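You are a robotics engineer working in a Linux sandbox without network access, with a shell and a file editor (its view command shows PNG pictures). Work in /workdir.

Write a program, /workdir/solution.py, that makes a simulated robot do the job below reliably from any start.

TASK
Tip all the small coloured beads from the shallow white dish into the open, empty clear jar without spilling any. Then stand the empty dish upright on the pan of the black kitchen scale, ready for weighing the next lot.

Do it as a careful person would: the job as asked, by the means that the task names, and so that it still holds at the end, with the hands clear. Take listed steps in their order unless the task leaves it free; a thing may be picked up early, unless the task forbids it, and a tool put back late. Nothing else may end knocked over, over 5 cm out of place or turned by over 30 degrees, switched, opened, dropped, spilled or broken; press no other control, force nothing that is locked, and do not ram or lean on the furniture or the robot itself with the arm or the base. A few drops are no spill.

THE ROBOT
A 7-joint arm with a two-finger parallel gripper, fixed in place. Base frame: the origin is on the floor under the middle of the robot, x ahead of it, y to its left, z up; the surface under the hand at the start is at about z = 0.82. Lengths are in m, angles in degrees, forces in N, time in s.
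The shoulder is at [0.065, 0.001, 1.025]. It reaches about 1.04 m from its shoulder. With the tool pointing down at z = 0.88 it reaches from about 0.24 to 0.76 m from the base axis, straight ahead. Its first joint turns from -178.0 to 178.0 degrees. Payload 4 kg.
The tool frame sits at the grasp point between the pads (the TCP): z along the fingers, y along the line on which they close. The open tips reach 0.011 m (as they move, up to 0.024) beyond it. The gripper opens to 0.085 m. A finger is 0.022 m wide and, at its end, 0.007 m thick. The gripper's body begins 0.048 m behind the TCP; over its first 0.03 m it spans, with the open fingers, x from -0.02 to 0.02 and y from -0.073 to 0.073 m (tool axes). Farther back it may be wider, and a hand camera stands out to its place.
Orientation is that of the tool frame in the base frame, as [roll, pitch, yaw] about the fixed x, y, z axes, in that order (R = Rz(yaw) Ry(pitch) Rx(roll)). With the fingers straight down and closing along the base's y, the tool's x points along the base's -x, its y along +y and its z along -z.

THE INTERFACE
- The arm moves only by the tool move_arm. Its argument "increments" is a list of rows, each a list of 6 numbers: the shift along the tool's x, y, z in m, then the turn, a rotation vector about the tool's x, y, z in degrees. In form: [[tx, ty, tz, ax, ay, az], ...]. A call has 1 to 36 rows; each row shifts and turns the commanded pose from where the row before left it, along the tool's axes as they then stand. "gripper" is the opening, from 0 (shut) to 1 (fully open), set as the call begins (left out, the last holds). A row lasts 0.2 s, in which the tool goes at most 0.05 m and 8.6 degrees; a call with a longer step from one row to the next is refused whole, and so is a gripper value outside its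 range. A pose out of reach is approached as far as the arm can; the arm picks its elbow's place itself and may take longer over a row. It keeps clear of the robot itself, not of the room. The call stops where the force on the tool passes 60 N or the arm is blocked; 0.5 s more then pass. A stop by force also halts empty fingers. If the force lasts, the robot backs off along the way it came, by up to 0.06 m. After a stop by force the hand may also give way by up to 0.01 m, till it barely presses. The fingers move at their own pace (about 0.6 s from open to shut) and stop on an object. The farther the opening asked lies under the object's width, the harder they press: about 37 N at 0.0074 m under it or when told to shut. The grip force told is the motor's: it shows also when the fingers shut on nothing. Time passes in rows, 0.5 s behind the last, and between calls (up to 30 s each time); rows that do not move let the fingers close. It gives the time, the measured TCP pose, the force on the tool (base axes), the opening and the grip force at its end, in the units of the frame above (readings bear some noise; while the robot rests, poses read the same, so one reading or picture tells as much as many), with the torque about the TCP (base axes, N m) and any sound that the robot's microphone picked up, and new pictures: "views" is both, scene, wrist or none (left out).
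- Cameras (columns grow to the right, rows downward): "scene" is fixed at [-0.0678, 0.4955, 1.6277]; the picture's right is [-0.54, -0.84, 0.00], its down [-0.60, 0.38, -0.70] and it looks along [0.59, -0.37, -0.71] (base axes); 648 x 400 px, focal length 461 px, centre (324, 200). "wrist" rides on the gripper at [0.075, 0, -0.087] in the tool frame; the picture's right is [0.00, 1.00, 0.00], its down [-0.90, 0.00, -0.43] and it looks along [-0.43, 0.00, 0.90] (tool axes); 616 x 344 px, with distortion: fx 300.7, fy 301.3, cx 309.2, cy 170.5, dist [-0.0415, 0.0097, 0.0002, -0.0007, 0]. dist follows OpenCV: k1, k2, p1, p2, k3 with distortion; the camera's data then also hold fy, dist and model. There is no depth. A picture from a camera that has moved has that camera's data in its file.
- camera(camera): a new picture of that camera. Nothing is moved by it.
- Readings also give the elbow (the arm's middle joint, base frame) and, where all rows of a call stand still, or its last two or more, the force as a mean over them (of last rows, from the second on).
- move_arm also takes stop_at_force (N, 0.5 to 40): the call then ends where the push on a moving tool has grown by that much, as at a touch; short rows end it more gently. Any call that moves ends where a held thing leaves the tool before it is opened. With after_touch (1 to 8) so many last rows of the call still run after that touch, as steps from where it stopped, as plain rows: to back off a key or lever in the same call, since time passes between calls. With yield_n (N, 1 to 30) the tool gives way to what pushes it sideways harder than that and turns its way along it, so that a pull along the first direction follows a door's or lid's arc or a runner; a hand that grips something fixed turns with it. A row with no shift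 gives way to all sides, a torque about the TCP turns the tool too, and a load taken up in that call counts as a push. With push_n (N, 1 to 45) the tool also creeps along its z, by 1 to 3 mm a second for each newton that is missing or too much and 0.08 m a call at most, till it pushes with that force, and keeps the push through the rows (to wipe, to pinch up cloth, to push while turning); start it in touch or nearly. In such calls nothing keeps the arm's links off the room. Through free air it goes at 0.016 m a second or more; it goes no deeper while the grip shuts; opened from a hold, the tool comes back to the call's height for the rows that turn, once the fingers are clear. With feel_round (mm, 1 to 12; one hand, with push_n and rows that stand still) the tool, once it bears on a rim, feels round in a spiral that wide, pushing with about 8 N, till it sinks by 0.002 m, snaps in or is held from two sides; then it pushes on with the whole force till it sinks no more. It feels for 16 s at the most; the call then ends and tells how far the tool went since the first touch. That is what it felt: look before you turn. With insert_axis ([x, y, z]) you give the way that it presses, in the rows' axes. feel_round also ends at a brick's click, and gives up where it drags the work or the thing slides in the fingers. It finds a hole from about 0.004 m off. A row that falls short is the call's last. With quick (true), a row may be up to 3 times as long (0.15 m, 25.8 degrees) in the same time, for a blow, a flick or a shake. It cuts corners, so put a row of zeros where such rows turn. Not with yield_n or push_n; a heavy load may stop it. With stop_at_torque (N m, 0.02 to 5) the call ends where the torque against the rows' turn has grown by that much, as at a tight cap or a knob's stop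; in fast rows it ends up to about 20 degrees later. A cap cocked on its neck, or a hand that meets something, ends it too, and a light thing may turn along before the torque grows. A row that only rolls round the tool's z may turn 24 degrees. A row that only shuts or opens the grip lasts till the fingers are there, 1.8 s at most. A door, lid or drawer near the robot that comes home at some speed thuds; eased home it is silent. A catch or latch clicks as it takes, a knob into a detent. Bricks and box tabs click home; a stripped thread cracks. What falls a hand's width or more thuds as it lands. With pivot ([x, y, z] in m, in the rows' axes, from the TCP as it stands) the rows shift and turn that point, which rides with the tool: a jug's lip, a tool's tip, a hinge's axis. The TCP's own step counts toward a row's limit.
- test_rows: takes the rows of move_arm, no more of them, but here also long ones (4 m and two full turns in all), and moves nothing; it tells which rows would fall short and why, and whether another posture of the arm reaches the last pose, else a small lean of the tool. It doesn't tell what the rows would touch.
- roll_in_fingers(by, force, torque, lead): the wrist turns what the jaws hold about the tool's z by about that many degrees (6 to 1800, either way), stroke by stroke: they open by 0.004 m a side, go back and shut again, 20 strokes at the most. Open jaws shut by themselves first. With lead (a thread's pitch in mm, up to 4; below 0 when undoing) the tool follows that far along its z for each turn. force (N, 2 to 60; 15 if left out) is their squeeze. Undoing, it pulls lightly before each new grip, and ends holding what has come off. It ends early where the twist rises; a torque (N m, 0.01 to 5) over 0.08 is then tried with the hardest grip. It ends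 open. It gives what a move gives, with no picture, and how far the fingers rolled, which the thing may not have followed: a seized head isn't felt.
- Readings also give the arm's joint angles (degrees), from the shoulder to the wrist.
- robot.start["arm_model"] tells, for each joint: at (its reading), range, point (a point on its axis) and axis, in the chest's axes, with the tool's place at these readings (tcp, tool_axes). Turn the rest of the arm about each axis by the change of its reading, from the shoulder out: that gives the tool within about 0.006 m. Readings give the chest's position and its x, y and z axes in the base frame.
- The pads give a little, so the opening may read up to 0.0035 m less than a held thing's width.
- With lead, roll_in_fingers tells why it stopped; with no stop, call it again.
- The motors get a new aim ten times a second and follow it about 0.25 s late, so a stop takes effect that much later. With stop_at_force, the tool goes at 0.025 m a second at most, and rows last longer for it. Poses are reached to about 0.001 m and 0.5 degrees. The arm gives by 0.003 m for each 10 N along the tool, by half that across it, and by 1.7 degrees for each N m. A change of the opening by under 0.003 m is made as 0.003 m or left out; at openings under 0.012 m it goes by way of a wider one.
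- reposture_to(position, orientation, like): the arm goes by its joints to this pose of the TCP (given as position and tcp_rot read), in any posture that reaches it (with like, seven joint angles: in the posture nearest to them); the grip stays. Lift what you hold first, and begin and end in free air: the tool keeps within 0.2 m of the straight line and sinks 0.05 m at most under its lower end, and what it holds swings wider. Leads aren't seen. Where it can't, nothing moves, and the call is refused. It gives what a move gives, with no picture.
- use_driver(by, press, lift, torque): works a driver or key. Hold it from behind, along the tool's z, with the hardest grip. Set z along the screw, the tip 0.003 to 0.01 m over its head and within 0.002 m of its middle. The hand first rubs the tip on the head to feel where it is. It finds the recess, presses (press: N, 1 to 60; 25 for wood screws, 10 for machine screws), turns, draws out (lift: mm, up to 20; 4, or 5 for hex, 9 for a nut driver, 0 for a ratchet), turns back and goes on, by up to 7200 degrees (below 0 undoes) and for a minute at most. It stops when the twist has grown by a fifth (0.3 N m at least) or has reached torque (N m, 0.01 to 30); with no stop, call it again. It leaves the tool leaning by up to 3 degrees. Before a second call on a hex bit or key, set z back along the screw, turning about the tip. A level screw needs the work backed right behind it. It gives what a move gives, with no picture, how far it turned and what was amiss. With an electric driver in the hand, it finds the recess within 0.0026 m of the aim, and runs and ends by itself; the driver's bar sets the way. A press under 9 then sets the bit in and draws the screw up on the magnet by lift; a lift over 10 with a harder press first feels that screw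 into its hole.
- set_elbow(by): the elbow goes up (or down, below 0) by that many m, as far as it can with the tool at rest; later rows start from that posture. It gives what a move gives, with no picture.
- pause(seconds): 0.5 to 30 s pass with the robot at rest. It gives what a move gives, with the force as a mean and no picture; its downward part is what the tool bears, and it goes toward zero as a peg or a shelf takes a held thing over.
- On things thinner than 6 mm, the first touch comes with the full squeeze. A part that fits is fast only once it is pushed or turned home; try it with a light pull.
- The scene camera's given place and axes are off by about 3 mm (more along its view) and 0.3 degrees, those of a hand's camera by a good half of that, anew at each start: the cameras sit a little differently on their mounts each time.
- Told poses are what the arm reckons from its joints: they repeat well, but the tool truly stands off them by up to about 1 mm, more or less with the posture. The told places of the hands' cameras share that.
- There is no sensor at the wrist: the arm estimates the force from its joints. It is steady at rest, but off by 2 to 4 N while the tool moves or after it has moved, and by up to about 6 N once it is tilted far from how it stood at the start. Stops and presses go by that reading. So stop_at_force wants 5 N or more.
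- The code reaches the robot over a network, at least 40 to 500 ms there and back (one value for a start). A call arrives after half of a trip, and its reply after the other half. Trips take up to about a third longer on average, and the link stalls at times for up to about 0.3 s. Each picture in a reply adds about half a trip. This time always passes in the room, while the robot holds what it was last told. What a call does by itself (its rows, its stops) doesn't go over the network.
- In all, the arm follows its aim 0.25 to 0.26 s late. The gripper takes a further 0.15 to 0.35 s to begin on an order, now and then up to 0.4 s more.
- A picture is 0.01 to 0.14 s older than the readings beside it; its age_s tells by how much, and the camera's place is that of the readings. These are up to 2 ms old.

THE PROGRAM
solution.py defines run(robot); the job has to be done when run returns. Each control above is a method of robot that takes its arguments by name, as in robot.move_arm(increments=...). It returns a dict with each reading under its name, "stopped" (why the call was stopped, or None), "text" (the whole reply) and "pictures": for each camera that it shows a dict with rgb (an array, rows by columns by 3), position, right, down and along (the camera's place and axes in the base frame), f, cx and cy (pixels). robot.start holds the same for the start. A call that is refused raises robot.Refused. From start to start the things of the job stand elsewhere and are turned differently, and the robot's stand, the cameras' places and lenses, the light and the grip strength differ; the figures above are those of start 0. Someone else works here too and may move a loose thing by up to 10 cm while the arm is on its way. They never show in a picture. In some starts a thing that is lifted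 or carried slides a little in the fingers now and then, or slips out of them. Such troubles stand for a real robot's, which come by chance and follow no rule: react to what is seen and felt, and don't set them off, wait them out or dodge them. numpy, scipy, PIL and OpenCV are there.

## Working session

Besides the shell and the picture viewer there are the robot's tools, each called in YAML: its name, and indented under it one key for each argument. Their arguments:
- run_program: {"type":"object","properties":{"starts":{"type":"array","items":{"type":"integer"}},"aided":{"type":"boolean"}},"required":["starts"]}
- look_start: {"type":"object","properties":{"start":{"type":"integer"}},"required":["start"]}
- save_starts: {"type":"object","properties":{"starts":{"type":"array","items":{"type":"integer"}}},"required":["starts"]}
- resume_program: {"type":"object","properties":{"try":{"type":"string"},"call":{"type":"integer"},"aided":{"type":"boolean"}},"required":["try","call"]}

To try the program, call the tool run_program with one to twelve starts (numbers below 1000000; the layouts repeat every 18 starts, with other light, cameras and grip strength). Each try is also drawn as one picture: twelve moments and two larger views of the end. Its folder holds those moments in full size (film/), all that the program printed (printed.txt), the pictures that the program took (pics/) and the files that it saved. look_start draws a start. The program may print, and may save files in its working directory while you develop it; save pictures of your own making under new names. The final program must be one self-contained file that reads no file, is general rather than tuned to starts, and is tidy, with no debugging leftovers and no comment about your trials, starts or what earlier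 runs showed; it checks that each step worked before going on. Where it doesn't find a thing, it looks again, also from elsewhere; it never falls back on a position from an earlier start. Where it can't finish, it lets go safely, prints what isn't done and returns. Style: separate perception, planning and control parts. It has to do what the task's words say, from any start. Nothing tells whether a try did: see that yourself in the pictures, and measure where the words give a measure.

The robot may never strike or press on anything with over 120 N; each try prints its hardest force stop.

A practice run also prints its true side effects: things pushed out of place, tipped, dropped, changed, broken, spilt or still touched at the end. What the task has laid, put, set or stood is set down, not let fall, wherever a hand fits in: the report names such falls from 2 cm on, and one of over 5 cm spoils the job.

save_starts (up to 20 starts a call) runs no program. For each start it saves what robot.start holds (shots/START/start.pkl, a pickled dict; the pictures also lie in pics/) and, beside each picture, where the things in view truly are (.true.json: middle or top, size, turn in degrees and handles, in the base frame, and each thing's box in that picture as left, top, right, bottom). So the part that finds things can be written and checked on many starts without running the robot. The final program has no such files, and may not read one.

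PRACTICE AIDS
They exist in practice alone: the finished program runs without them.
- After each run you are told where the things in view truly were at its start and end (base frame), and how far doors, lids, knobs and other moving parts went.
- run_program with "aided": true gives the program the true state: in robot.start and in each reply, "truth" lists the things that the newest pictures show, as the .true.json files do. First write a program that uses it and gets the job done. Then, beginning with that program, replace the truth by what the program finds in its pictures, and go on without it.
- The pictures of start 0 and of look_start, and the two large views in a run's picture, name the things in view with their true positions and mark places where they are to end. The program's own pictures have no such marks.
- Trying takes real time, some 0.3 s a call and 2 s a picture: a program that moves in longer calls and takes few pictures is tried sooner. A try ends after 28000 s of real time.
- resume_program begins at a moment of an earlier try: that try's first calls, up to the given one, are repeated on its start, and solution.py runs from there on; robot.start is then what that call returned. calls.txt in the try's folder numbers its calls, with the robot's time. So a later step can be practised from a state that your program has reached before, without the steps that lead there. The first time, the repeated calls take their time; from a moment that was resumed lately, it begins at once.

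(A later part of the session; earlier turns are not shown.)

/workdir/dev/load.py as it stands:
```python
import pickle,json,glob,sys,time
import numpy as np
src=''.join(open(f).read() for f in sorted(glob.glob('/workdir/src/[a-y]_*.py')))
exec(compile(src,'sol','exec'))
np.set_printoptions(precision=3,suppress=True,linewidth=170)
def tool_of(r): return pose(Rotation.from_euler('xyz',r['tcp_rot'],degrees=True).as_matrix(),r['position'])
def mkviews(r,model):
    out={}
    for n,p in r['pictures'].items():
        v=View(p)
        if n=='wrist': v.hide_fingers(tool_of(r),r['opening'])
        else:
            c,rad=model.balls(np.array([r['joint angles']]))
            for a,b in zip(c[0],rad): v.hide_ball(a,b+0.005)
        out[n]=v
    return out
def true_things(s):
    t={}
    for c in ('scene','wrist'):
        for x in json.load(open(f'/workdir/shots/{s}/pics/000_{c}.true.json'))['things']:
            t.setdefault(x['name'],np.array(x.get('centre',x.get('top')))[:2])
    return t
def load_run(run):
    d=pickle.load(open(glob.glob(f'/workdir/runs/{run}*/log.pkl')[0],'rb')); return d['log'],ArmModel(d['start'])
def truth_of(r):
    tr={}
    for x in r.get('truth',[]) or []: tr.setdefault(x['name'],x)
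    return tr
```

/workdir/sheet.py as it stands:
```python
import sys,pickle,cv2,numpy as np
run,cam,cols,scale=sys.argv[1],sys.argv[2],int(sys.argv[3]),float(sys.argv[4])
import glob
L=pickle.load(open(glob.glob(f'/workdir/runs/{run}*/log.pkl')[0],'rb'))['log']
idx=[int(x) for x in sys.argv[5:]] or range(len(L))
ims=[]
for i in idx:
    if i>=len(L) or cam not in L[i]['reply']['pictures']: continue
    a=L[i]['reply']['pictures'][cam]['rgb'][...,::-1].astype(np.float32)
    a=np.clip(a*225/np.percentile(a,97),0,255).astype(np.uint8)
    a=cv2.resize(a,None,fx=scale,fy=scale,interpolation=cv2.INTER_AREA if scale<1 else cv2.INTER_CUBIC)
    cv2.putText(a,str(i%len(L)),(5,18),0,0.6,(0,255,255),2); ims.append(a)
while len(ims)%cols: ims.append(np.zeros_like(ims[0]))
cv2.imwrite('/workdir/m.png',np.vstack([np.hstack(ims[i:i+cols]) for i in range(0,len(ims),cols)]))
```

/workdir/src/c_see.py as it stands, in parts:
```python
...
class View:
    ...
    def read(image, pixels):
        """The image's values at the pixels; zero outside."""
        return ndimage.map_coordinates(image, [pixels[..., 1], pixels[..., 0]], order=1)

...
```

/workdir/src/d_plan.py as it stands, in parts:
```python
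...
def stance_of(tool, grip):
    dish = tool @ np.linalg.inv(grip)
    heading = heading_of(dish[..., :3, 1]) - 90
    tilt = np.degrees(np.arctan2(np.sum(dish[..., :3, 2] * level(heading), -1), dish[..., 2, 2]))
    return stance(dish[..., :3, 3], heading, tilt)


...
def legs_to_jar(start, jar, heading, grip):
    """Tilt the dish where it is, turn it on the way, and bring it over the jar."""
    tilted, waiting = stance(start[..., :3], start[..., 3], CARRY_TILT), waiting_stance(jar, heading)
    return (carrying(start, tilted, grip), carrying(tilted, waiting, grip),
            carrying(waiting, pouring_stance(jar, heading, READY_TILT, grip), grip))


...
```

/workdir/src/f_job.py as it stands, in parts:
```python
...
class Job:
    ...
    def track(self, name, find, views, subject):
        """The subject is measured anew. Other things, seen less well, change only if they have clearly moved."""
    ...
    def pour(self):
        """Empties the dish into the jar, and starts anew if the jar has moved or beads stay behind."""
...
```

run_program:
  starts: [1,6,8,9,11,13]
  aided: true

```text
start 1: the program ran to its end; ended at 80 s after 37 calls; force stops 0; side effects: dish is still touched; picture: runs/011_start1/film.png
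truly, at the start (base frame, m): sorting dish middle [0.364, 0.475, 0.841], turned 39.0 degrees; bead jar middle [0.35, 0.267, 0.869], turned 179.0 degrees; kitchen scale pan top [0.642, 0.147, 0.838], turned -45.0 degrees; jar lid middle [0.459, 0.573, 0.914], turned -45.0 degrees; jar lid middle [0.622, 0.34, 0.827], turned -45.0 degrees; kitchen scale middle [0.629, 0.135, 0.829], turned -45.0 degrees; bead jar middle [0.459, 0.573, 0.869], turned -45.0 degrees
truly, at the end (base frame, m): sorting dish middle [0.355, 0.247, 0.966], turned 126.0 degrees; bead jar middle [0.35, 0.267, 0.869], turned 179.0 degrees; kitchen scale pan top [0.642, 0.147, 0.838], turned -45.0 degrees; jar lid middle [0.459, 0.573, 0.914], turned -45.0 degrees; jar lid middle [0.622, 0.34, 0.827], turned -45.0 degrees; bead jar middle [0.459, 0.573, 0.869], turned -45.0 degrees; kitchen scale middle [0.629, 0.135, 0.829], turned -45.0 degrees; top craft chest drawer middle [0.496, 0.143, 0.696], slid to 0.0 (shut 0.0, open 0.373)
truly, parts that move: top craft chest drawer slides from 0 (shut) to 373 (open) mm: 0 at the start, 0 to 0 on the way, 0 at the end
Trouble: the arm fell short of a pose.
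Trouble: there is no safe way to pour.
Trouble: there is no safe way to pour.
Trouble: there is no safe way to pour.
Trouble: there is no safe way to pour.
Trouble: there is no safe way to pour.
Trouble: there is no safe way to pour.
Trouble: there is no safe way to pour.
Not done: emptying the dish into the jar.
Not done: standing the dish on the pan.
Traceback (most recent call last):
  File "solution.py", line 1255, in run
    _jobs[0].look_at(_jobs[0].room.jar, 0.27)
    ~~~~~~~~~~~~~~~~^^^^^^^^^^^^^^^^^^^^^^^^^
  File "solution.py", line 973, in look_at
    arm.go(BRISK, arm.first_feasible(options, 'look from above'))
                  ~~~~~~~~~~~~~~~~~~^^^^^^^^^^^^^^^^^^^^^^^^^^^^
  File "solution.py", line 1234, in _first
    c = _ff(self, options, purpose)
  File "solution.py", line 877, in first_feasible
    raise Trouble(f'there is no safe way to {purpose}')
<run_path>.Trouble: there is no safe way to look from above

start 6: the program ran to its end; ended at 76 s after 37 calls; force stops 0; side effects: dish is still touched; picture: runs/011_start6/film.png
truly, at the start (base frame, m): sorting dish middle [0.346, 0.293, 0.841], turned 61.0 degrees; bead jar middle [0.523, 0.426, 0.869], turned 35.0 degrees; kitchen scale pan top [0.663, 0.168, 0.838], turned -45.0 degrees
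truly, at the end (base frame, m): sorting dish middle [0.434, 0.336, 0.967], turned 145.0 degrees; bead jar middle [0.523, 0.426, 0.869], turned 35.0 degrees; jar lid middle [0.481, 0.594, 0.914], turned -45.0 degrees; bead jar middle [0.481, 0.594, 0.869], turned -45.0 degrees; jar lid middle [0.658, 0.375, 0.827], turned -45.0 degrees; kitchen scale middle [0.651, 0.156, 0.829], turned -45.0 degrees; top craft chest drawer middle [0.532, 0.178, 0.696], slid to 0.0 (shut 0.0, open 0.373)
truly, parts that move: top craft chest drawer slides from 0 (shut) to 373 (open) mm: 0 at the start, 0 to 0 on the way, 0 at the end; kitchen scale tare button slides from 0 (shut) to 2 (open) mm: -0 at the start, -0 to -0 on the way, -0 at the end; second craft chest drawer slides from 0 (shut) to 373 (open) mm: 0 at the start, 0 to 0 on the way, 0 at the end
Trouble: the arm fell short of a pose.
Trouble: there is no safe way to pour.
Trouble: there is no safe way to pour.
Trouble: there is no safe way to pour.
Trouble: there is no safe way to pour.
Trouble: there is no safe way to pour.
Trouble: there is no safe way to pour.
Trouble: there is no safe way to pour.
Not done: emptying the dish into the jar.
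Not done: standing the dish on the pan.
Traceback (most recent call last):
  File "solution.py", line 1255, in run
    _jobs[0].look_at(_jobs[0].room.jar, 0.27)
    ~~~~~~~~~~~~~~~~^^^^^^^^^^^^^^^^^^^^^^^^^
  File "solution.py", line 973, in look_at
    arm.go(BRISK, arm.first_feasible(options, 'look from above'))
                  ~~~~~~~~~~~~~~~~~~^^^^^^^^^^^^^^^^^^^^^^^^^^^^
  File "solution.py", line 1234, in _first
    c = _ff(self, options, purpose)
  File "solution.py", line 877, in first_feasible
    raise Trouble(f'there is no safe way to {purpose}')
<run_path>.Trouble: there is no safe way to look from above

start 8: the program ran to its end; ended at 170 s after 61 calls; force stops 0; side effects: none; picture: runs/011_start8/film.png
truly, at the start (base frame, m): sorting dish middle [0.323, 0.452, 0.841], turned -13.0 degrees; bead jar middle [0.553, 0.434, 0.869], turned -103.0 degrees; kitchen scale pan top [0.67, 0.175, 0.838], turned -45.0 degrees
truly, at the end (base frame, m): sorting dish middle [0.671, 0.171, 0.859], turned 176.0 degrees; bead jar middle [0.553, 0.434, 0.869], turned -103.0 degrees; kitchen scale pan top [0.67, 0.175, 0.838], turned -45.0 degrees; jar lid middle [0.487, 0.601, 0.914], turned -45.0 degrees; jar lid middle [0.657, 0.375, 0.827], turned -45.0 degrees; bead jar middle [0.487, 0.601, 0.869], turned -45.0 degrees; kitchen scale middle [0.657, 0.162, 0.829], turned -45.0 degrees; top craft chest drawer middle [0.531, 0.178, 0.696], slid to 0.0 (shut 0.0, open 0.373)
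truly, parts that move: top craft chest drawer slides from 0 (shut) to 373 (open) mm: 0 at the start, 0 to 0 on the way, 0 at the end; spray bottle trigger turns from 0 (shut) to 20 (open) degrees: -0 at the start, -0 to -0 on the way, -0 at the end; kitchen scale tare button slides from 0 (shut) to 2 (open) mm: -0 at the start, -0 to -0 on the way, -0 at the end; second craft chest drawer slides from 0 (shut) to 373 (open) mm: 0 at the start, 0 to 0 on the way, 0 at the end
Done: emptying the dish into the jar.
Done: standing the dish on the pan.

start 9: the program ran to its end; ended at 222 s after 85 calls; force stops 0; side effects: none; picture: runs/011_start9/film.png
truly, at the start (base frame, m): sorting dish middle [0.365, 0.371, 0.841], turned -8.0 degrees; bead jar middle [0.598, 0.301, 0.869], turned -45.0 degrees; kitchen scale pan top [0.53, 0.175, 0.838], turned -45.0 degrees; kitchen scale tare button middle [0.495, 0.062, 0.839], slid to -0.0 (shut 0.0, open 0.002); kitchen scale middle [0.517, 0.162, 0.829], turned -45.0 degrees
truly, at the end (base frame, m): sorting dish middle [0.526, 0.174, 0.859], turned -49.0 degrees; bead jar middle [0.598, 0.301, 0.869], turned -45.0 degrees; kitchen scale pan top [0.53, 0.175, 0.838], turned -45.0 degrees; kitchen scale middle [0.517, 0.162, 0.829], turned -45.0 degrees; jar lid middle [0.622, 0.41, 0.827], turned -45.0 degrees; top craft chest drawer middle [0.496, 0.214, 0.696], slid to 0.0 (shut 0.0, open 0.373); spray bottle middle [0.863, 0.113, 0.955], turned -45.0 degrees; jar lid middle [0.347, 0.6, 0.914], turned -45.0 degrees; sponge middle [0.686, -0.049, 0.836]; bead jar middle [0.347, 0.6, 0.869], turned -45.0 degrees
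truly, parts that move: kitchen scale tare button slides from 0 (shut) to 2 (open) mm: -0 at the start, -0 to -0 on the way, -0 at the end; top craft chest drawer slides from 0 (shut) to 373 (open) mm: 0 at the start, 0 to 0 on the way, 0 at the end; spray bottle trigger turns from 0 (shut) to 20 (open) degrees: -0 at the start, -0 to -0 on the way, -0 at the end; second craft chest drawer slides from 0 (shut) to 373 (open) mm: 0 at the start, 0 to 0 on the way, 0 at the end
Trouble: the arm fell short of a pose.
Done: emptying the dish into the jar.
Done: standing the dish on the pan.

start 11: the program ran to its end; ended at 153 s after 61 calls; force stops 0; side effects: none; picture: runs/011_start11/film.png
truly, at the start (base frame, m): sorting dish middle [0.467, 0.015, 0.841], turned -9.0 degrees; bead jar middle [0.621, -0.061, 0.869], turned -179.0 degrees; kitchen scale pan top [0.448, -0.365, 0.838], turned -90.0 degrees; kitchen scale tare button middle [0.344, -0.42, 0.839], slid to -0.0 (shut 0.0, open 0.002); kitchen scale middle [0.43, -0.365, 0.829], turned -90.0 degrees
truly, at the end (base frame, m): sorting dish middle [0.448, -0.364, 0.859], turned -59.0 degrees; bead jar middle [0.621, -0.061, 0.869], turned -179.0 degrees; kitchen scale pan top [0.448, -0.365, 0.838], turned -90.0 degrees; jar lid middle [0.62, 0.065, 0.914], turned -90.0 degrees; bead jar middle [0.62, 0.065, 0.869], turned -90.0 degrees; jar lid middle [0.68, -0.15, 0.827], turned -90.0 degrees; kitchen scale middle [0.43, -0.365, 0.829], turned -90.0 degrees
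truly, parts that move: kitchen scale tare button slides from 0 (shut) to 2 (open) mm: -0 at the start, -0 to -0 on the way, -0 at the end
Done: emptying the dish into the jar.
Done: standing the dish on the pan.

start 13: the program ran to its end; ended at 86 s after 37 calls; force stops 0; side effects: dish is still touched; picture: runs/011_start13/film.png
truly, at the start (base frame, m): sorting dish middle [0.271, 0.346, 0.841], turned 69.0 degrees; bead jar middle [0.31, 0.195, 0.869], turned 124.0 degrees; kitchen scale pan top [0.566, 0.072, 0.838], turned -45.0 degrees; kitchen scale middle [0.554, 0.059, 0.829], turned -45.0 degrees; kitchen scale tare button middle [0.532, -0.041, 0.839], slid to -0.0 (shut 0.0, open 0.002); jar lid middle [0.384, 0.497, 0.914], turned -45.0 degrees
truly, at the end (base frame, m): sorting dish middle [0.312, 0.168, 0.968], turned 103.0 degrees; bead jar middle [0.31, 0.195, 0.869], turned 124.0 degrees; kitchen scale pan top [0.566, 0.072, 0.838], turned -45.0 degrees; jar lid middle [0.384, 0.497, 0.914], turned -45.0 degrees; kitchen scale middle [0.554, 0.059, 0.829], turned -45.0 degrees; bead jar middle [0.384, 0.497, 0.869], turned -45.0 degrees; top craft chest drawer middle [0.531, 0.178, 0.696], slid to 0.0 (shut 0.0, open 0.373); jar lid middle [0.657, 0.375, 0.827], turned -45.0 degrees
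truly, parts that move: kitchen scale tare button slides from 0 (shut) to 2 (open) mm: -0 at the start, -0 to -0 on the way, -0 at the end; top craft chest drawer slides from 0 (shut) to 373 (open) mm: 0 at the start, 0 to 0 on the way, 0 at the end
Trouble: the arm fell short of a pose.
Trouble: there is no safe way to pour.
Trouble: there is no safe way to pour.
Trouble: there is no safe way to pour.
Trouble: there is no safe way to pour.
Trouble: there is no safe way to pour.
Trouble: there is no safe way to pour.
Trouble: there is no safe way to pour.
Not done: emptying the dish into the jar.
Not done: standing the dish on the pan.
Traceback (most recent call last):
  File "solution.py", line 1255, in run
    _jobs[0].look_at(_jobs[0].room.jar, 0.27)
    ~~~~~~~~~~~~~~~~^^^^^^^^^^^^^^^^^^^^^^^^^
  File "solution.py", line 973, in look_at
    arm.go(BRISK, arm.first_feasible(options, 'look from above'))
                  ~~~~~~~~~~~~~~~~~~^^^^^^^^^^^^^^^^^^^^^^^^^^^^
  File "solution.py", line 1234, in _first
    c = _ff(self, options, purpose)
  File "solution.py", line 877, in first_feasible
    raise Trouble(f'there is no safe way to {purpose}')
<run_path>.Trouble: there is no safe way to look from above
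```

```bash
cd /workdir && for s in 1 6 13 9; do echo == $s; cut -c1-190 runs/011_start$s/trace.txt | head -16; done
```

```text
== 1
 0 c2 t11 survey DISH(-1.1,-0.8) JAR(-1.5,-0.4) PAN(-2.1,0.5) shut(0.455,0.572) beads
 1 c5 t17 look_at DISH(-0.1,-1.3) jar(-1.5,-0.4) pan(-2.1,0.5) beads
  plan take the dish side -1 b -6 h -8 merit 4.69 n 16 [  9  36 -36  87 -29  48  55] from [ 50  15 -11  95   9  46 -13]
 2 c8 t24 pick DISH(-0.1,-1.3) jar(-1.5,-0.4) pan[0.0,0.0] beads
 3 c10 t27 pick DISH(-0.1,-1.3) jar(-1.5,-0.4) pan[0.0,0.0]
 4 c14 t35 pick jar(-1.5,-0.4) pan[0.0,0.0] GRIP tilt 0.6 dg(1.2,0.8) op 6.8 err(-1.1,-2.0,-0.9;-1.4) seat(19,39) beads
 5 c16 t39 pick jar(-1.5,-0.4) pan[0.0,0.0] GRIP tilt 0.9 dg(0.4,0.9) op 6.8 err(-0.7,-2.3,0.2;-1.1) seat(20,40) beads
  plan pour side -1 b -141 mis -8 h -441 merit 1.86 n 17 [-21  61 -12 113 -52 104 -55] from [  6  38 -43  87 -21  47  49]
 6 c20 t53 pour jar(-1.5,-0.4) pan(-2.1,0.5) GRIP tilt 44.4 dg(0.8,0.6) op 6.8 err(1.6,1.8,0.5;0.4) seat(19,40) beads
  call 21 t 58.2 tip None [0.3509, 0.3186, 1.0418] 0.0068 [1.0, -1.8, -0.2] SHORT
  RECOVER Trouble('the arm fell short of a pose')
  call 22 t 59.5 hold_level None [0.3513, 0.3159, 1.0385] 0.0068 [2.1, -2.3, 0.6] SHORT
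  call 23 t 60.7 hold_level None [0.3516, 0.3145, 1.0361] 0.0068 [2.7, -1.7, -0.3] SHORT
  RECOVER Trouble('there is no safe way to pour')
  call 24 t 62.4 hold_level None [0.3524, 0.3122, 1.0339] 0.0068 [2.5, -1.0, 0.6] SHORT
  call 25 t 63.5 hold_level None [0.353, 0.31, 1.0321] 0.0068 [2.5, -1.1, 0.1] SHORT
== 6
 0 c2 t9 survey DISH(1.1,-3.0) JAR(-0.7,-1.5) PAN(-2.9,0.0) shut(0.478,0.590) beads
 1 c5 t14 look_at DISH(1.0,-2.7) jar(-0.7,-1.5) PAN(-2.9,0.0) beads
  plan take the dish side -1 b -6 h 22 merit 4.55 n 18 [ 23  35   9  81 -42  92 100] from [ 44  -6  -4 117   4  44 -11]
 2 c8 t22 pick DISH(1.0,-2.7) JAR(-0.7,-1.5) pan[0.0,0.0] beads
 3 c10 t25 pick DISH(1.0,-2.7) jar(-0.7,-1.5) pan[0.0,0.0]
 4 c14 t33 pick jar(-0.7,-1.5) pan[0.0,0.0] GRIP tilt 1.1 dg(0.5,1.2) op 5.6 err(1.2,-1.3,-1.3;-0.9) seat(20,41) beads
 5 c16 t36 pick JAR(-0.7,-1.5) pan[0.0,0.0] GRIP tilt 0.5 dg(0.8,0.5) op 5.6 err(0.9,-1.9,-2.0;-2.5) seat(20,42) beads
  plan pour side -1 b -141 mis -1 h -442 merit 1.63 n 19 [ -2  69 -16  78 -74 102 -80] from [ 20  35   5  82 -40  91  99]
 6 c20 t52 pour jar(-0.7,-1.5) pan[0.0,0.0] GRIP tilt 43.4 dg(0.9,2.2) op 5.6 err(0.4,2.6,-1.1;1.4) seat(19,39) beads
  call 21 t 55.7 tip None [0.4223, 0.4018, 1.0396] 0.0052 [1.0, -1.1, 0.3] SHORT
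  RECOVER Trouble('the arm fell short of a pose')
  call 22 t 57.0 hold_level None [0.4216, 0.3995, 1.0372] 0.0052 [0.7, 0.4, -0.1] SHORT
  call 23 t 58.2 hold_level None [0.4215, 0.3972, 1.0353] 0.0052 [0.8, -0.2, -1.5] SHORT
  RECOVER Trouble('there is no safe way to pour')
  call 24 t 59.6 hold_level None [0.4209, 0.3958, 1.0334] 0.0052 [0.8, 0.0, -0.3] SHORT
  call 25 t 60.7 hold_level None [0.4211, 0.3942, 1.0318] 0.0052 [0.9, 0.4, -0.3] SHORT
== 13
 0 c2 t11 survey dish(-4.6,0.4) JAR(-0.4,-1.6) PAN(-4.9,-1.7) shut(0.382,0.489)
 1 c5 t17 look_at DISH(-0.8,-3.1) jar(-0.4,-1.6) pan(-4.9,-1.7) beads
  plan take the dish side -1 b -6 h 30 merit 4.42 n 18 [ 25  32  -6  86 -37  84  94] from [ 38  -7 -22 118   1  43  -9]
 2 c8 t25 pick DISH(-0.8,-3.1) jar(-0.4,-1.6) pan[0.0,0.0] beads
 3 c10 t29 pick DISH(-0.8,-3.1) jar(-0.4,-1.6) pan(-4.9,-1.7)
 4 c14 t37 pick jar(-0.4,-1.6) pan(-4.9,-1.7) GRIP tilt 0.5 dg(2.0,0.4) op 6.0 err(0.3,-3.5,-1.9;-1.5) seat(19,40) beads
 5 c16 t40 pick jar(-0.4,-1.6) pan(-4.9,-1.7) GRIP tilt 1.2 dg(1.1,1.5) op 6.0 err(-0.4,-2.2,-2.4;0.2) seat(19,38) beads
  plan pour side -1 b -141 mis -0 h -434 merit 1.56 n 10 [-30  61 -13 110 -39 109 -60] from [ 25  32  -6  86 -37  84  93]
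 6 c20 t56 pour jar(-0.4,-1.6) pan(-4.9,-1.7) GRIP tilt 44.9 dg(0.8,0.4) op 5.6 err(1.6,2.5,-1.8;-0.1) seat(19,38) beads
  call 21 t 64.0 tip None [0.3222, 0.2434, 1.041] 0.0056 [-0.3, -0.6, 0.5] SHORT
  RECOVER Trouble('the arm fell short of a pose')
  call 22 t 65.2 hold_level None [0.3233, 0.2421, 1.04] 0.0056 [-0.1, 0.1, 0.0] SHORT
  call 23 t 66.3 hold_level None [0.3239, 0.2406, 1.0385] 0.0056 [-0.3, -1.0, 0.4] SHORT
  RECOVER Trouble('there is no safe way to pour')
  call 24 t 67.8 hold_level None [0.3247, 0.2391, 1.0369] 0.0056 [1.5, -0.2, -0.4] SHORT
  call 25 t 68.9 hold_level None [0.3252, 0.2369, 1.0349] 0.0056 [1.2, -0.3, -0.7] SHORT
== 9
 0 c2 t10 survey DISH(2.4,-2.1) JAR(-0.9,-0.9) PAN(-3.8,-1.7) shut(0.347,0.596) beads
 1 c5 t16 look_at DISH(2.0,-1.4) JAR(-0.9,-0.9) PAN(-3.8,-1.7) beads
  plan take the dish side -1 b -6 h -22 merit 4.66 n 18 [ 12  19  -9 109 -54  50  75] from [ 46   4  -7 108   6  43 -11]
 2 c8 t22 pick DISH(2.0,-1.4) JAR(-0.9,-0.9) pan(-3.8,-1.7) beads
 3 c10 t26 pick DISH(2.0,-1.4) jar(-0.9,-0.9) pan(-3.8,-1.7) beads
 4 c14 t34 pick jar(-0.9,-0.9) pan(-3.8,-1.7) GRIP tilt 1.2 dg(0.9,1.2) op 6.0 err(-0.1,0.1,-2.5;-1.8) seat(19,39) beads
 5 c16 t37 pick jar(-0.9,-0.9) pan(-3.8,-1.7) GRIP tilt 0.3 dg(0.2,0.1) op 5.6 err(-1.2,0.3,-1.5;-1.7) seat(19,39) beads
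  plan pour side -1 b -121 mis 3 h -178 merit 2.10 n 33 [ 75  60  16 119 115  93 -36] from [ -1  21 -27 107 -46  46  68]
 6 c19 t46 pour JAR(-0.7,-1.5) PAN(-3.8,-1.7) GRIP tilt 43.5 dg(0.7,1.6) op 5.6 err(0.8,-1.1,-1.0;-0.5) seat(20,37) beads
 7 c21 t50 tip JAR(1.3,-0.9) PAN(-3.8,-1.7) GRIP tilt 64.1 dg(0.6,2.0) op 5.6 err(0.6,-0.5,-0.2;1.1) seat(20,39) beads
 8 c23 t55 tip JAR(2.2,-1.0) pan(-3.8,-1.7) GRIP tilt 71.8 dg(0.7,0.2) op 5.6 err(1.6,-0.7,0.6;0.8) seat(20,39) beads
 9 c25 t62 tip JAR(3.0,-1.6) pan(-3.8,-1.7) GRIP tilt 81.7 dg(0.5,0.5) op 5.6 err(2.2,-1.1,0.8;0.7) seat(20,39) beads
10 c27 t68 tip JAR(4.4,-2.0) pan(-3.8,-1.7) GRIP tilt 89.7 dg(0.2,0.3) op 5.6 err(2.3,-1.4,1.6;0.7) seat(20,38) beads
11 c29 t74 tip JAR(6.2,-2.7) pan(-3.8,-1.7) GRIP tilt 95.7 dg(0.3,0.2) op 5.6 err(2.5,-0.4,1.4;0.7) seat(20,38) beads
12 c31 t79 tip JAR(7.8,-3.2) pan(-3.8,-1.7) GRIP tilt 102.1 dg(0.4,0.4) op 5.6 err(2.9,-0.6,2.7;1.1) seat(20,38) beads
13 c33 t85 tip JAR(9.8,-3.9) pan(-3.8,-1.7) GRIP tilt 107.9 dg(0.1,0.1) op 5.6 err(2.7,-0.4,3.3;0.9) seat(20,38) beads
```

```bash
cd /workdir && sed -n 17,26p runs/011_start1/calls.txt | cut -c1-400; python - <<'EOF'
exec(open('/workdir/dev/load.py').read())
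for s in (1,6,13,9,8):
    L,M=load_run(f'011_start{s}')
    print(s,[np.round(e['reply']['joint angles']).astype(int).tolist() for e in L[5:9]])
print(M.limits)
EOF
sed -n 17,50p runs/011_start9/trace.txt | cut -c1-170
```

```text
17 39.8 s test_rows
18 46.1 s move_arm
19 52.4 s move_arm
20 53.4 s move_arm
21 58.2 s move_arm
22 59.5 s move_arm
23 60.7 s move_arm
24 62.4 s move_arm
25 63.5 s move_arm
26 65.0 s move_arm
1 [[-24, 21, 15, 107, -53, 72, 94], [17, 38, 49, 66, -33, 103, -147], [6, 43, 44, 57, -50, 102, -144], [2, 40, 41, 68, -55, 97, -133]]
6 [[20, 35, 5, 82, -40, 91, 99], [65, 40, 49, 61, -35, 105, -153]]
13 [[25, 32, -6, 86, -37, 84, 93], [57, 8, 24, 102, -11, 84, -152]]
9 [[-1, 21, -27, 107, -46, 46, 68], [18, 34, -30, 66, 17, 82, 104], [27, 43, -23, 52, 30, 73, 102], [28, 37, -21, 69, 36, 58, 93]]
8 [[6, 31, -38, 96, -32, 46, 58], [55, 13, 11, 99, 0, 57, -125], [40, 31, 5, 74, -24, 61, -110], [28, 32, -2, 81, -37, 57, -96]]
[[-175.  175.]
 [-126.  126.]
 [-175.  175.]
 [   2.  145.]
 [-175.  175.]
 [-117.  117.]
 [-175.  175.]]
14 c35 t90 tip JAR(14.9,-6.9) pan[0.0,0.0] GRIP tilt 114.2 dg(0.5,0.2) op 5.6 err(3.1,-0.5,3.3;1.2) seat(19,38) beads
15 c37 t96 pour JAR(-0.4,-1.7) PAN(-3.8,-1.7) GRIP tilt 44.2 dg(0.9,0.6) op 5.6 err(0.1,0.2,-1.3;-0.8) seat(20,37)
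  call 38 t 99.7 hold_level None [0.5186, 0.2919, 1.0183] 0.0056 [-0.4, -0.6, -0.6] SHORT
  RECOVER Trouble('the arm fell short of a pose')
  call 39 t 101.3 hold_level None [0.5195, 0.29, 1.0179] 0.0056 [0.1, -2.0, 0.1] SHORT
  call 40 t 102.5 hold_level None [0.5185, 0.2907, 1.0162] 0.0056 [-1.0, -0.6, -0.6] SHORT
  plan pour side -1 b -121 mis 90 h -110 merit -1.40 n 11 [-47  92 -69 119  94 -36 157] from [ 21  56 -21  29   2 117 113]
16 c43 t109 pour jar(-0.4,-1.7) PAN(-3.8,-1.7) GRIP tilt 44.6 dg(0.4,0.8) op 5.6 err(0.2,-0.2,-0.8;-0.4) seat(20,37)
17 c45 t113 tip JAR(-0.2,0.1) pan(-3.8,-1.7) GRIP tilt 63.1 dg(0.4,1.1) op 5.6 err(-0.6,0.0,-1.5;0.1) seat(20,38)
18 c47 t118 tip JAR(-0.1,-0.2) pan(-3.8,-1.7) GRIP tilt 71.8 dg(0.2,0.2) op 5.6 err(0.0,-0.3,-1.2;-0.2) seat(20,38)
19 c49 t125 tip JAR(-0.6,-0.6) pan(-3.8,-1.7) GRIP tilt 80.6 dg(1.8,1.5) op 5.6 err(2.3,0.1,-2.1;-1.4) seat(19,36)
20 c51 t132 tip JAR(-1.4,-1.0) pan(-3.8,-1.7) GRIP tilt 89.3 dg(0.3,0.4) op 5.6 err(2.7,0.7,-2.8;-1.7) seat(19,36)
21 c53 t138 tip JAR(-2.0,-1.6) pan(-3.8,-1.7) GRIP tilt 95.4 dg(0.8,0.7) op 5.6 err(1.9,0.9,-2.5;-2.6) seat(19,35)
22 c55 t143 tip JAR(-2.5,-2.0) pan(-3.8,-1.7) GRIP tilt 103.1 dg(0.4,1.3) op 5.6 err(2.4,1.2,-2.0;-0.9) seat(19,37)
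23 c57 t149 tip JAR(-3.5,-2.9) pan(-3.8,-1.7) GRIP tilt 107.5 dg(0.4,0.5) op 5.6 err(2.5,0.8,-2.3;-1.5) seat(19,36)
24 c59 t154 tip JAR(-4.5,-3.7) pan(-3.8,-1.7) GRIP tilt 114.1 dg(0.3,0.1) op 5.6 err(2.6,1.4,-2.5;-0.9) seat(19,36)
25 c61 t160 tip jar(-4.5,-3.7) pan(-3.8,-1.7) GRIP tilt 120.8 dg(0.8,0.3) op 5.6 err(2.5,0.5,-2.1;-1.2) seat(19,36)
26 c63 t166 tip jar(-4.5,-3.7) pan(-3.8,-1.7) GRIP tilt 129.2 dg(0.4,0.3) op 5.6 err(2.7,0.6,-2.4;-0.8) seat(19,36)
27 c65 t173 tip jar(-4.5,-3.7) pan(-3.8,-1.7) GRIP tilt 138.0 dg(0.1,0.1) op 5.6 err(2.5,1.2,-2.0;-1.0) seat(19,36)
28 c68 t187 pour jar(-4.5,-3.7) PAN(-3.8,-1.7) GRIP tilt 44.7 dg(0.8,0.7) op 5.6 err(0.7,-0.3,-2.0;-1.3) seat(20,36)
  plan set the dish down  h -310 merit 2.41 n 7 [-48  23 -54 106 -20  35  34] from [ -6  44 -82  82  44  86 147]
29 c72 t200 set_down JAR(-4.5,-3.7) PAN(-3.8,-1.7) GRIP tilt 1.5 dg(2.5,1.4) op 5.6 err(-0.6,-0.7,-2.6;-0.5) seat(18,36)
30 c74 t203 set_down JAR(-4.5,-3.7) PAN(-3.8,-1.7) GRIP tilt 1.0 dg(1.0,0.7) op 5.6 err(0.2,-0.2,-3.8;-1.0) seat(18,37)
  call 76 t 208.2 go stopped in row 11: the force on the tool changed by as much as was asked; the commanded pose now lies on the row's line, as far along as the tool got
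31 c82 t218 look_at DISH(0.1,-1.4) JAR(-4.5,-3.7) PAN(-3.8,-1.7)
32 c85 t221 look_at dish(0.1,-1.4) JAR(-4.5,-3.7) PAN(-3.8,-1.7)
```

View /workdir/runs/011_start1/film.png

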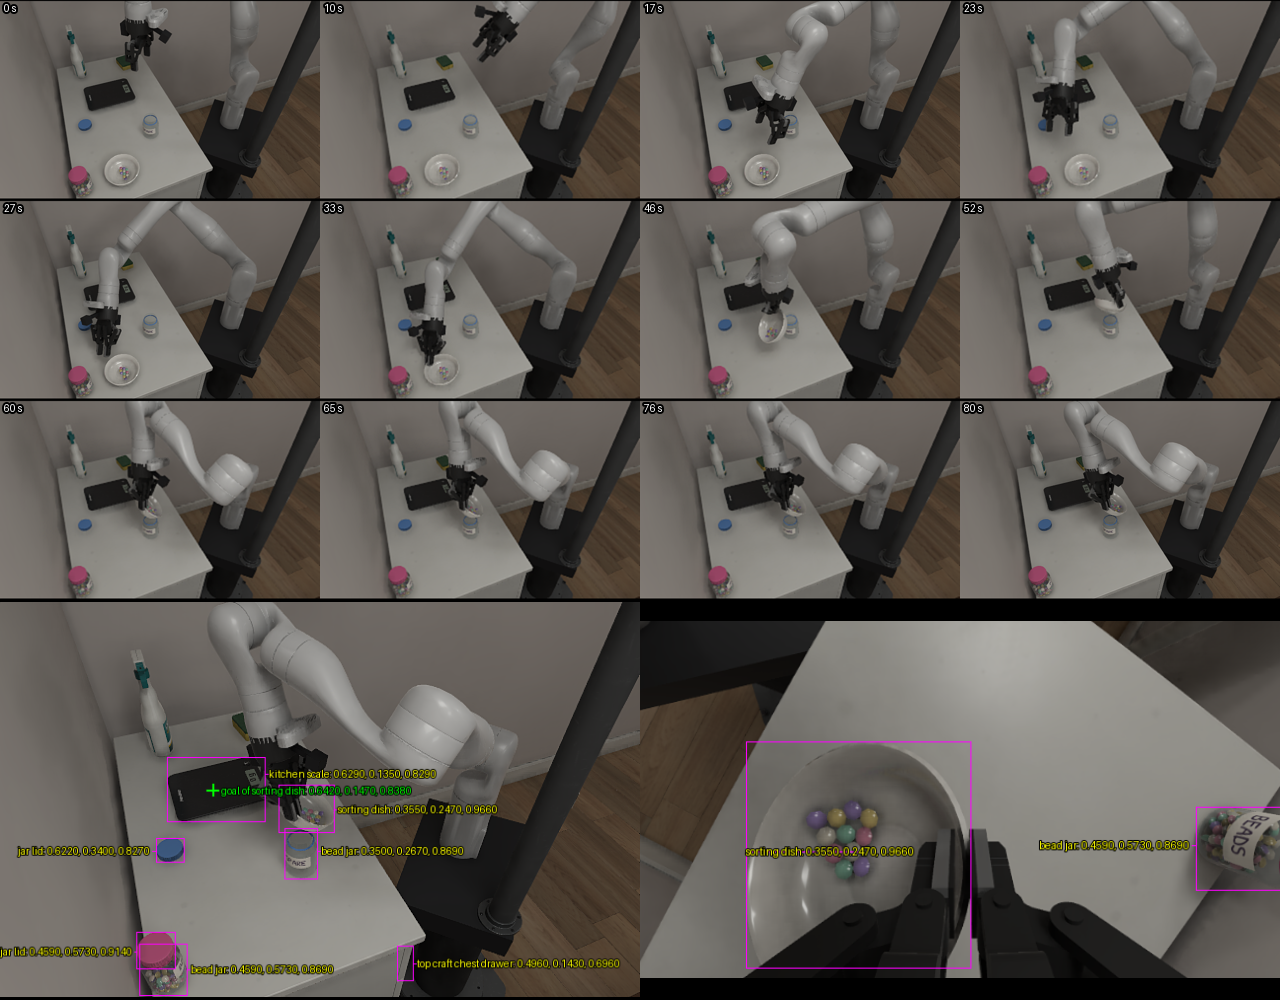

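```bash
cd /workdir && sed -i "s#glob.glob(f'/workdir/runs/{run}\*/log.pkl')\[0\]#(glob.glob(f'/workdir/runs/{run}/log.pkl') or glob.glob(f'/workdir/runs/{run}*/log.pkl'))[0]#" dev/load.py sheet.py && python - <<'EOF'
exec(open('/workdir/dev/load.py').read())
for s in (1,6,13,9,8,11):
    L,M=load_run(f'011_start{s}')
    print(s,[np.round(e['reply']['joint angles']).astype(int).tolist() for e in L[5:9]])
    a,b=L[5],L[6]; g=b['grip']; q=np.array([a['reply']['joint angles']]); t0=tool_of(a['reply'])
    st=stance_of(t0,g); import re
    h=float(re.search(r'plan pour.* h (-?\d+)',open(f'runs/011_start{s}/trace.txt').read()).group(1)); st[3]+=360*np.round((h-st[3])/360-0)*0
    legs=legs_to_jar(st,b['room']['jar'],h,g)
    for leg,n in zip(legs,(5,20,5)):
        for k in range(1,n+1): q=M.track(q,leg(k/n))
        print('    ',np.round(q[0]).astype(int))
print(L[6]['reply']['text'])
EOF
ls runs/011_start1/ runs/011_start1/film
```

```text
1 [[6, 38, -43, 87, -21, 47, 49], [60, 20, 28, 87, -18, 89, -159]]
     [ 48  30 -17  71  19  68  14]
     [  60   20   28   87  -18   89 -158]
     [  53   16   26   95  -31   82 -145]
6 [[20, 35, 5, 82, -40, 91, 99], [65, 40, 49, 61, -35, 105, -153]]
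     [48 10  9 98 -7 57 74]
     [  65   39   48   63  -35  102 -153]
     [  45   52   31   34  -49  105 -160]
13 [[25, 32, -6, 86, -37, 84, 93], [57, 8, 24, 102, -11, 84, -152]]
     [53  9 -3 99  0 56 62]
     [  60    8   27  101  -12   85 -152]
     [  53    7   30  106  -26   82 -136]
9 [[-1, 21, -27, 107, -46, 46, 68], [18, 34, -30, 66, 17, 82, 104], [27, 43, -23, 52, 30, 73, 102], [28, 37, -21, 69, 36, 58, 93]]
     [ 40  30 -10  70   7  83   9]
     [ 19  34 -30  67  18  81 102]
     [ 26  43 -24  52  30  73 102]
8 [[6, 31, -38, 96, -32, 46, 58], [55, 13, 11, 99, 0, 57, -125], [40, 31, 5, 74, -24, 61, -110], [28, 32, -2, 81, -37, 57, -96]]
     [ 44  45 -15  46   2 100  13]
     [  54   12   12  100   -3   55 -123]
     [  41   31    7   75  -25   61 -109]
11 [[-24, 21, 15, 107, -53, 72, 94], [17, 38, 49, 66, -33, 103, -147], [6, 43, 44, 57, -50, 102, -144], [2, 40, 41, 68, -55, 97, -133]]
     [ 14   8  14 101   4  57  34]
     [  18   37   51   68  -34  102 -146]
     [   6   43   44   57  -51  102 -144]
t: 48.7
position: [0.5352, -0.0074, 1.0406]
tcp_rot: [167.0, -9.5, -172.4]
contact_force: [-2.0, 0.1, -1.5]
mean force: [-2.03, -0.04, -1.61]
ft_torque: [-0.21, -0.21, -0.13]
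opening: 0.0064
gripper_force: 28.2
joint angles: [16.9, 37.6, 49.3, 66.2, -33.0, 102.6, -146.8]
elbow: [0.3122, 0.0679, 1.355]
joints allow a turn about the tool's z of: [40.0, -360.0]
chest position: [-0.0, -0.0001, 1.0246]
chest axes: [[1.0, 0.0, 0.0], [0.0, 1.0, 0.0], [0.0, 0.0, 1.0]]
runs/011_start1/:
calls.txt
film
film.png
log.pkl
pics
printed.txt
solution.py
trace.txt

runs/011_start1/film:
00_0s.png
01_10s.png
02_17s.png
03_23s.png
04_27s.png
05_33s.png
06_46s.png
07_52s.png
08_60s.png
09_65s.png
10_76s.png
11_80s.png
```

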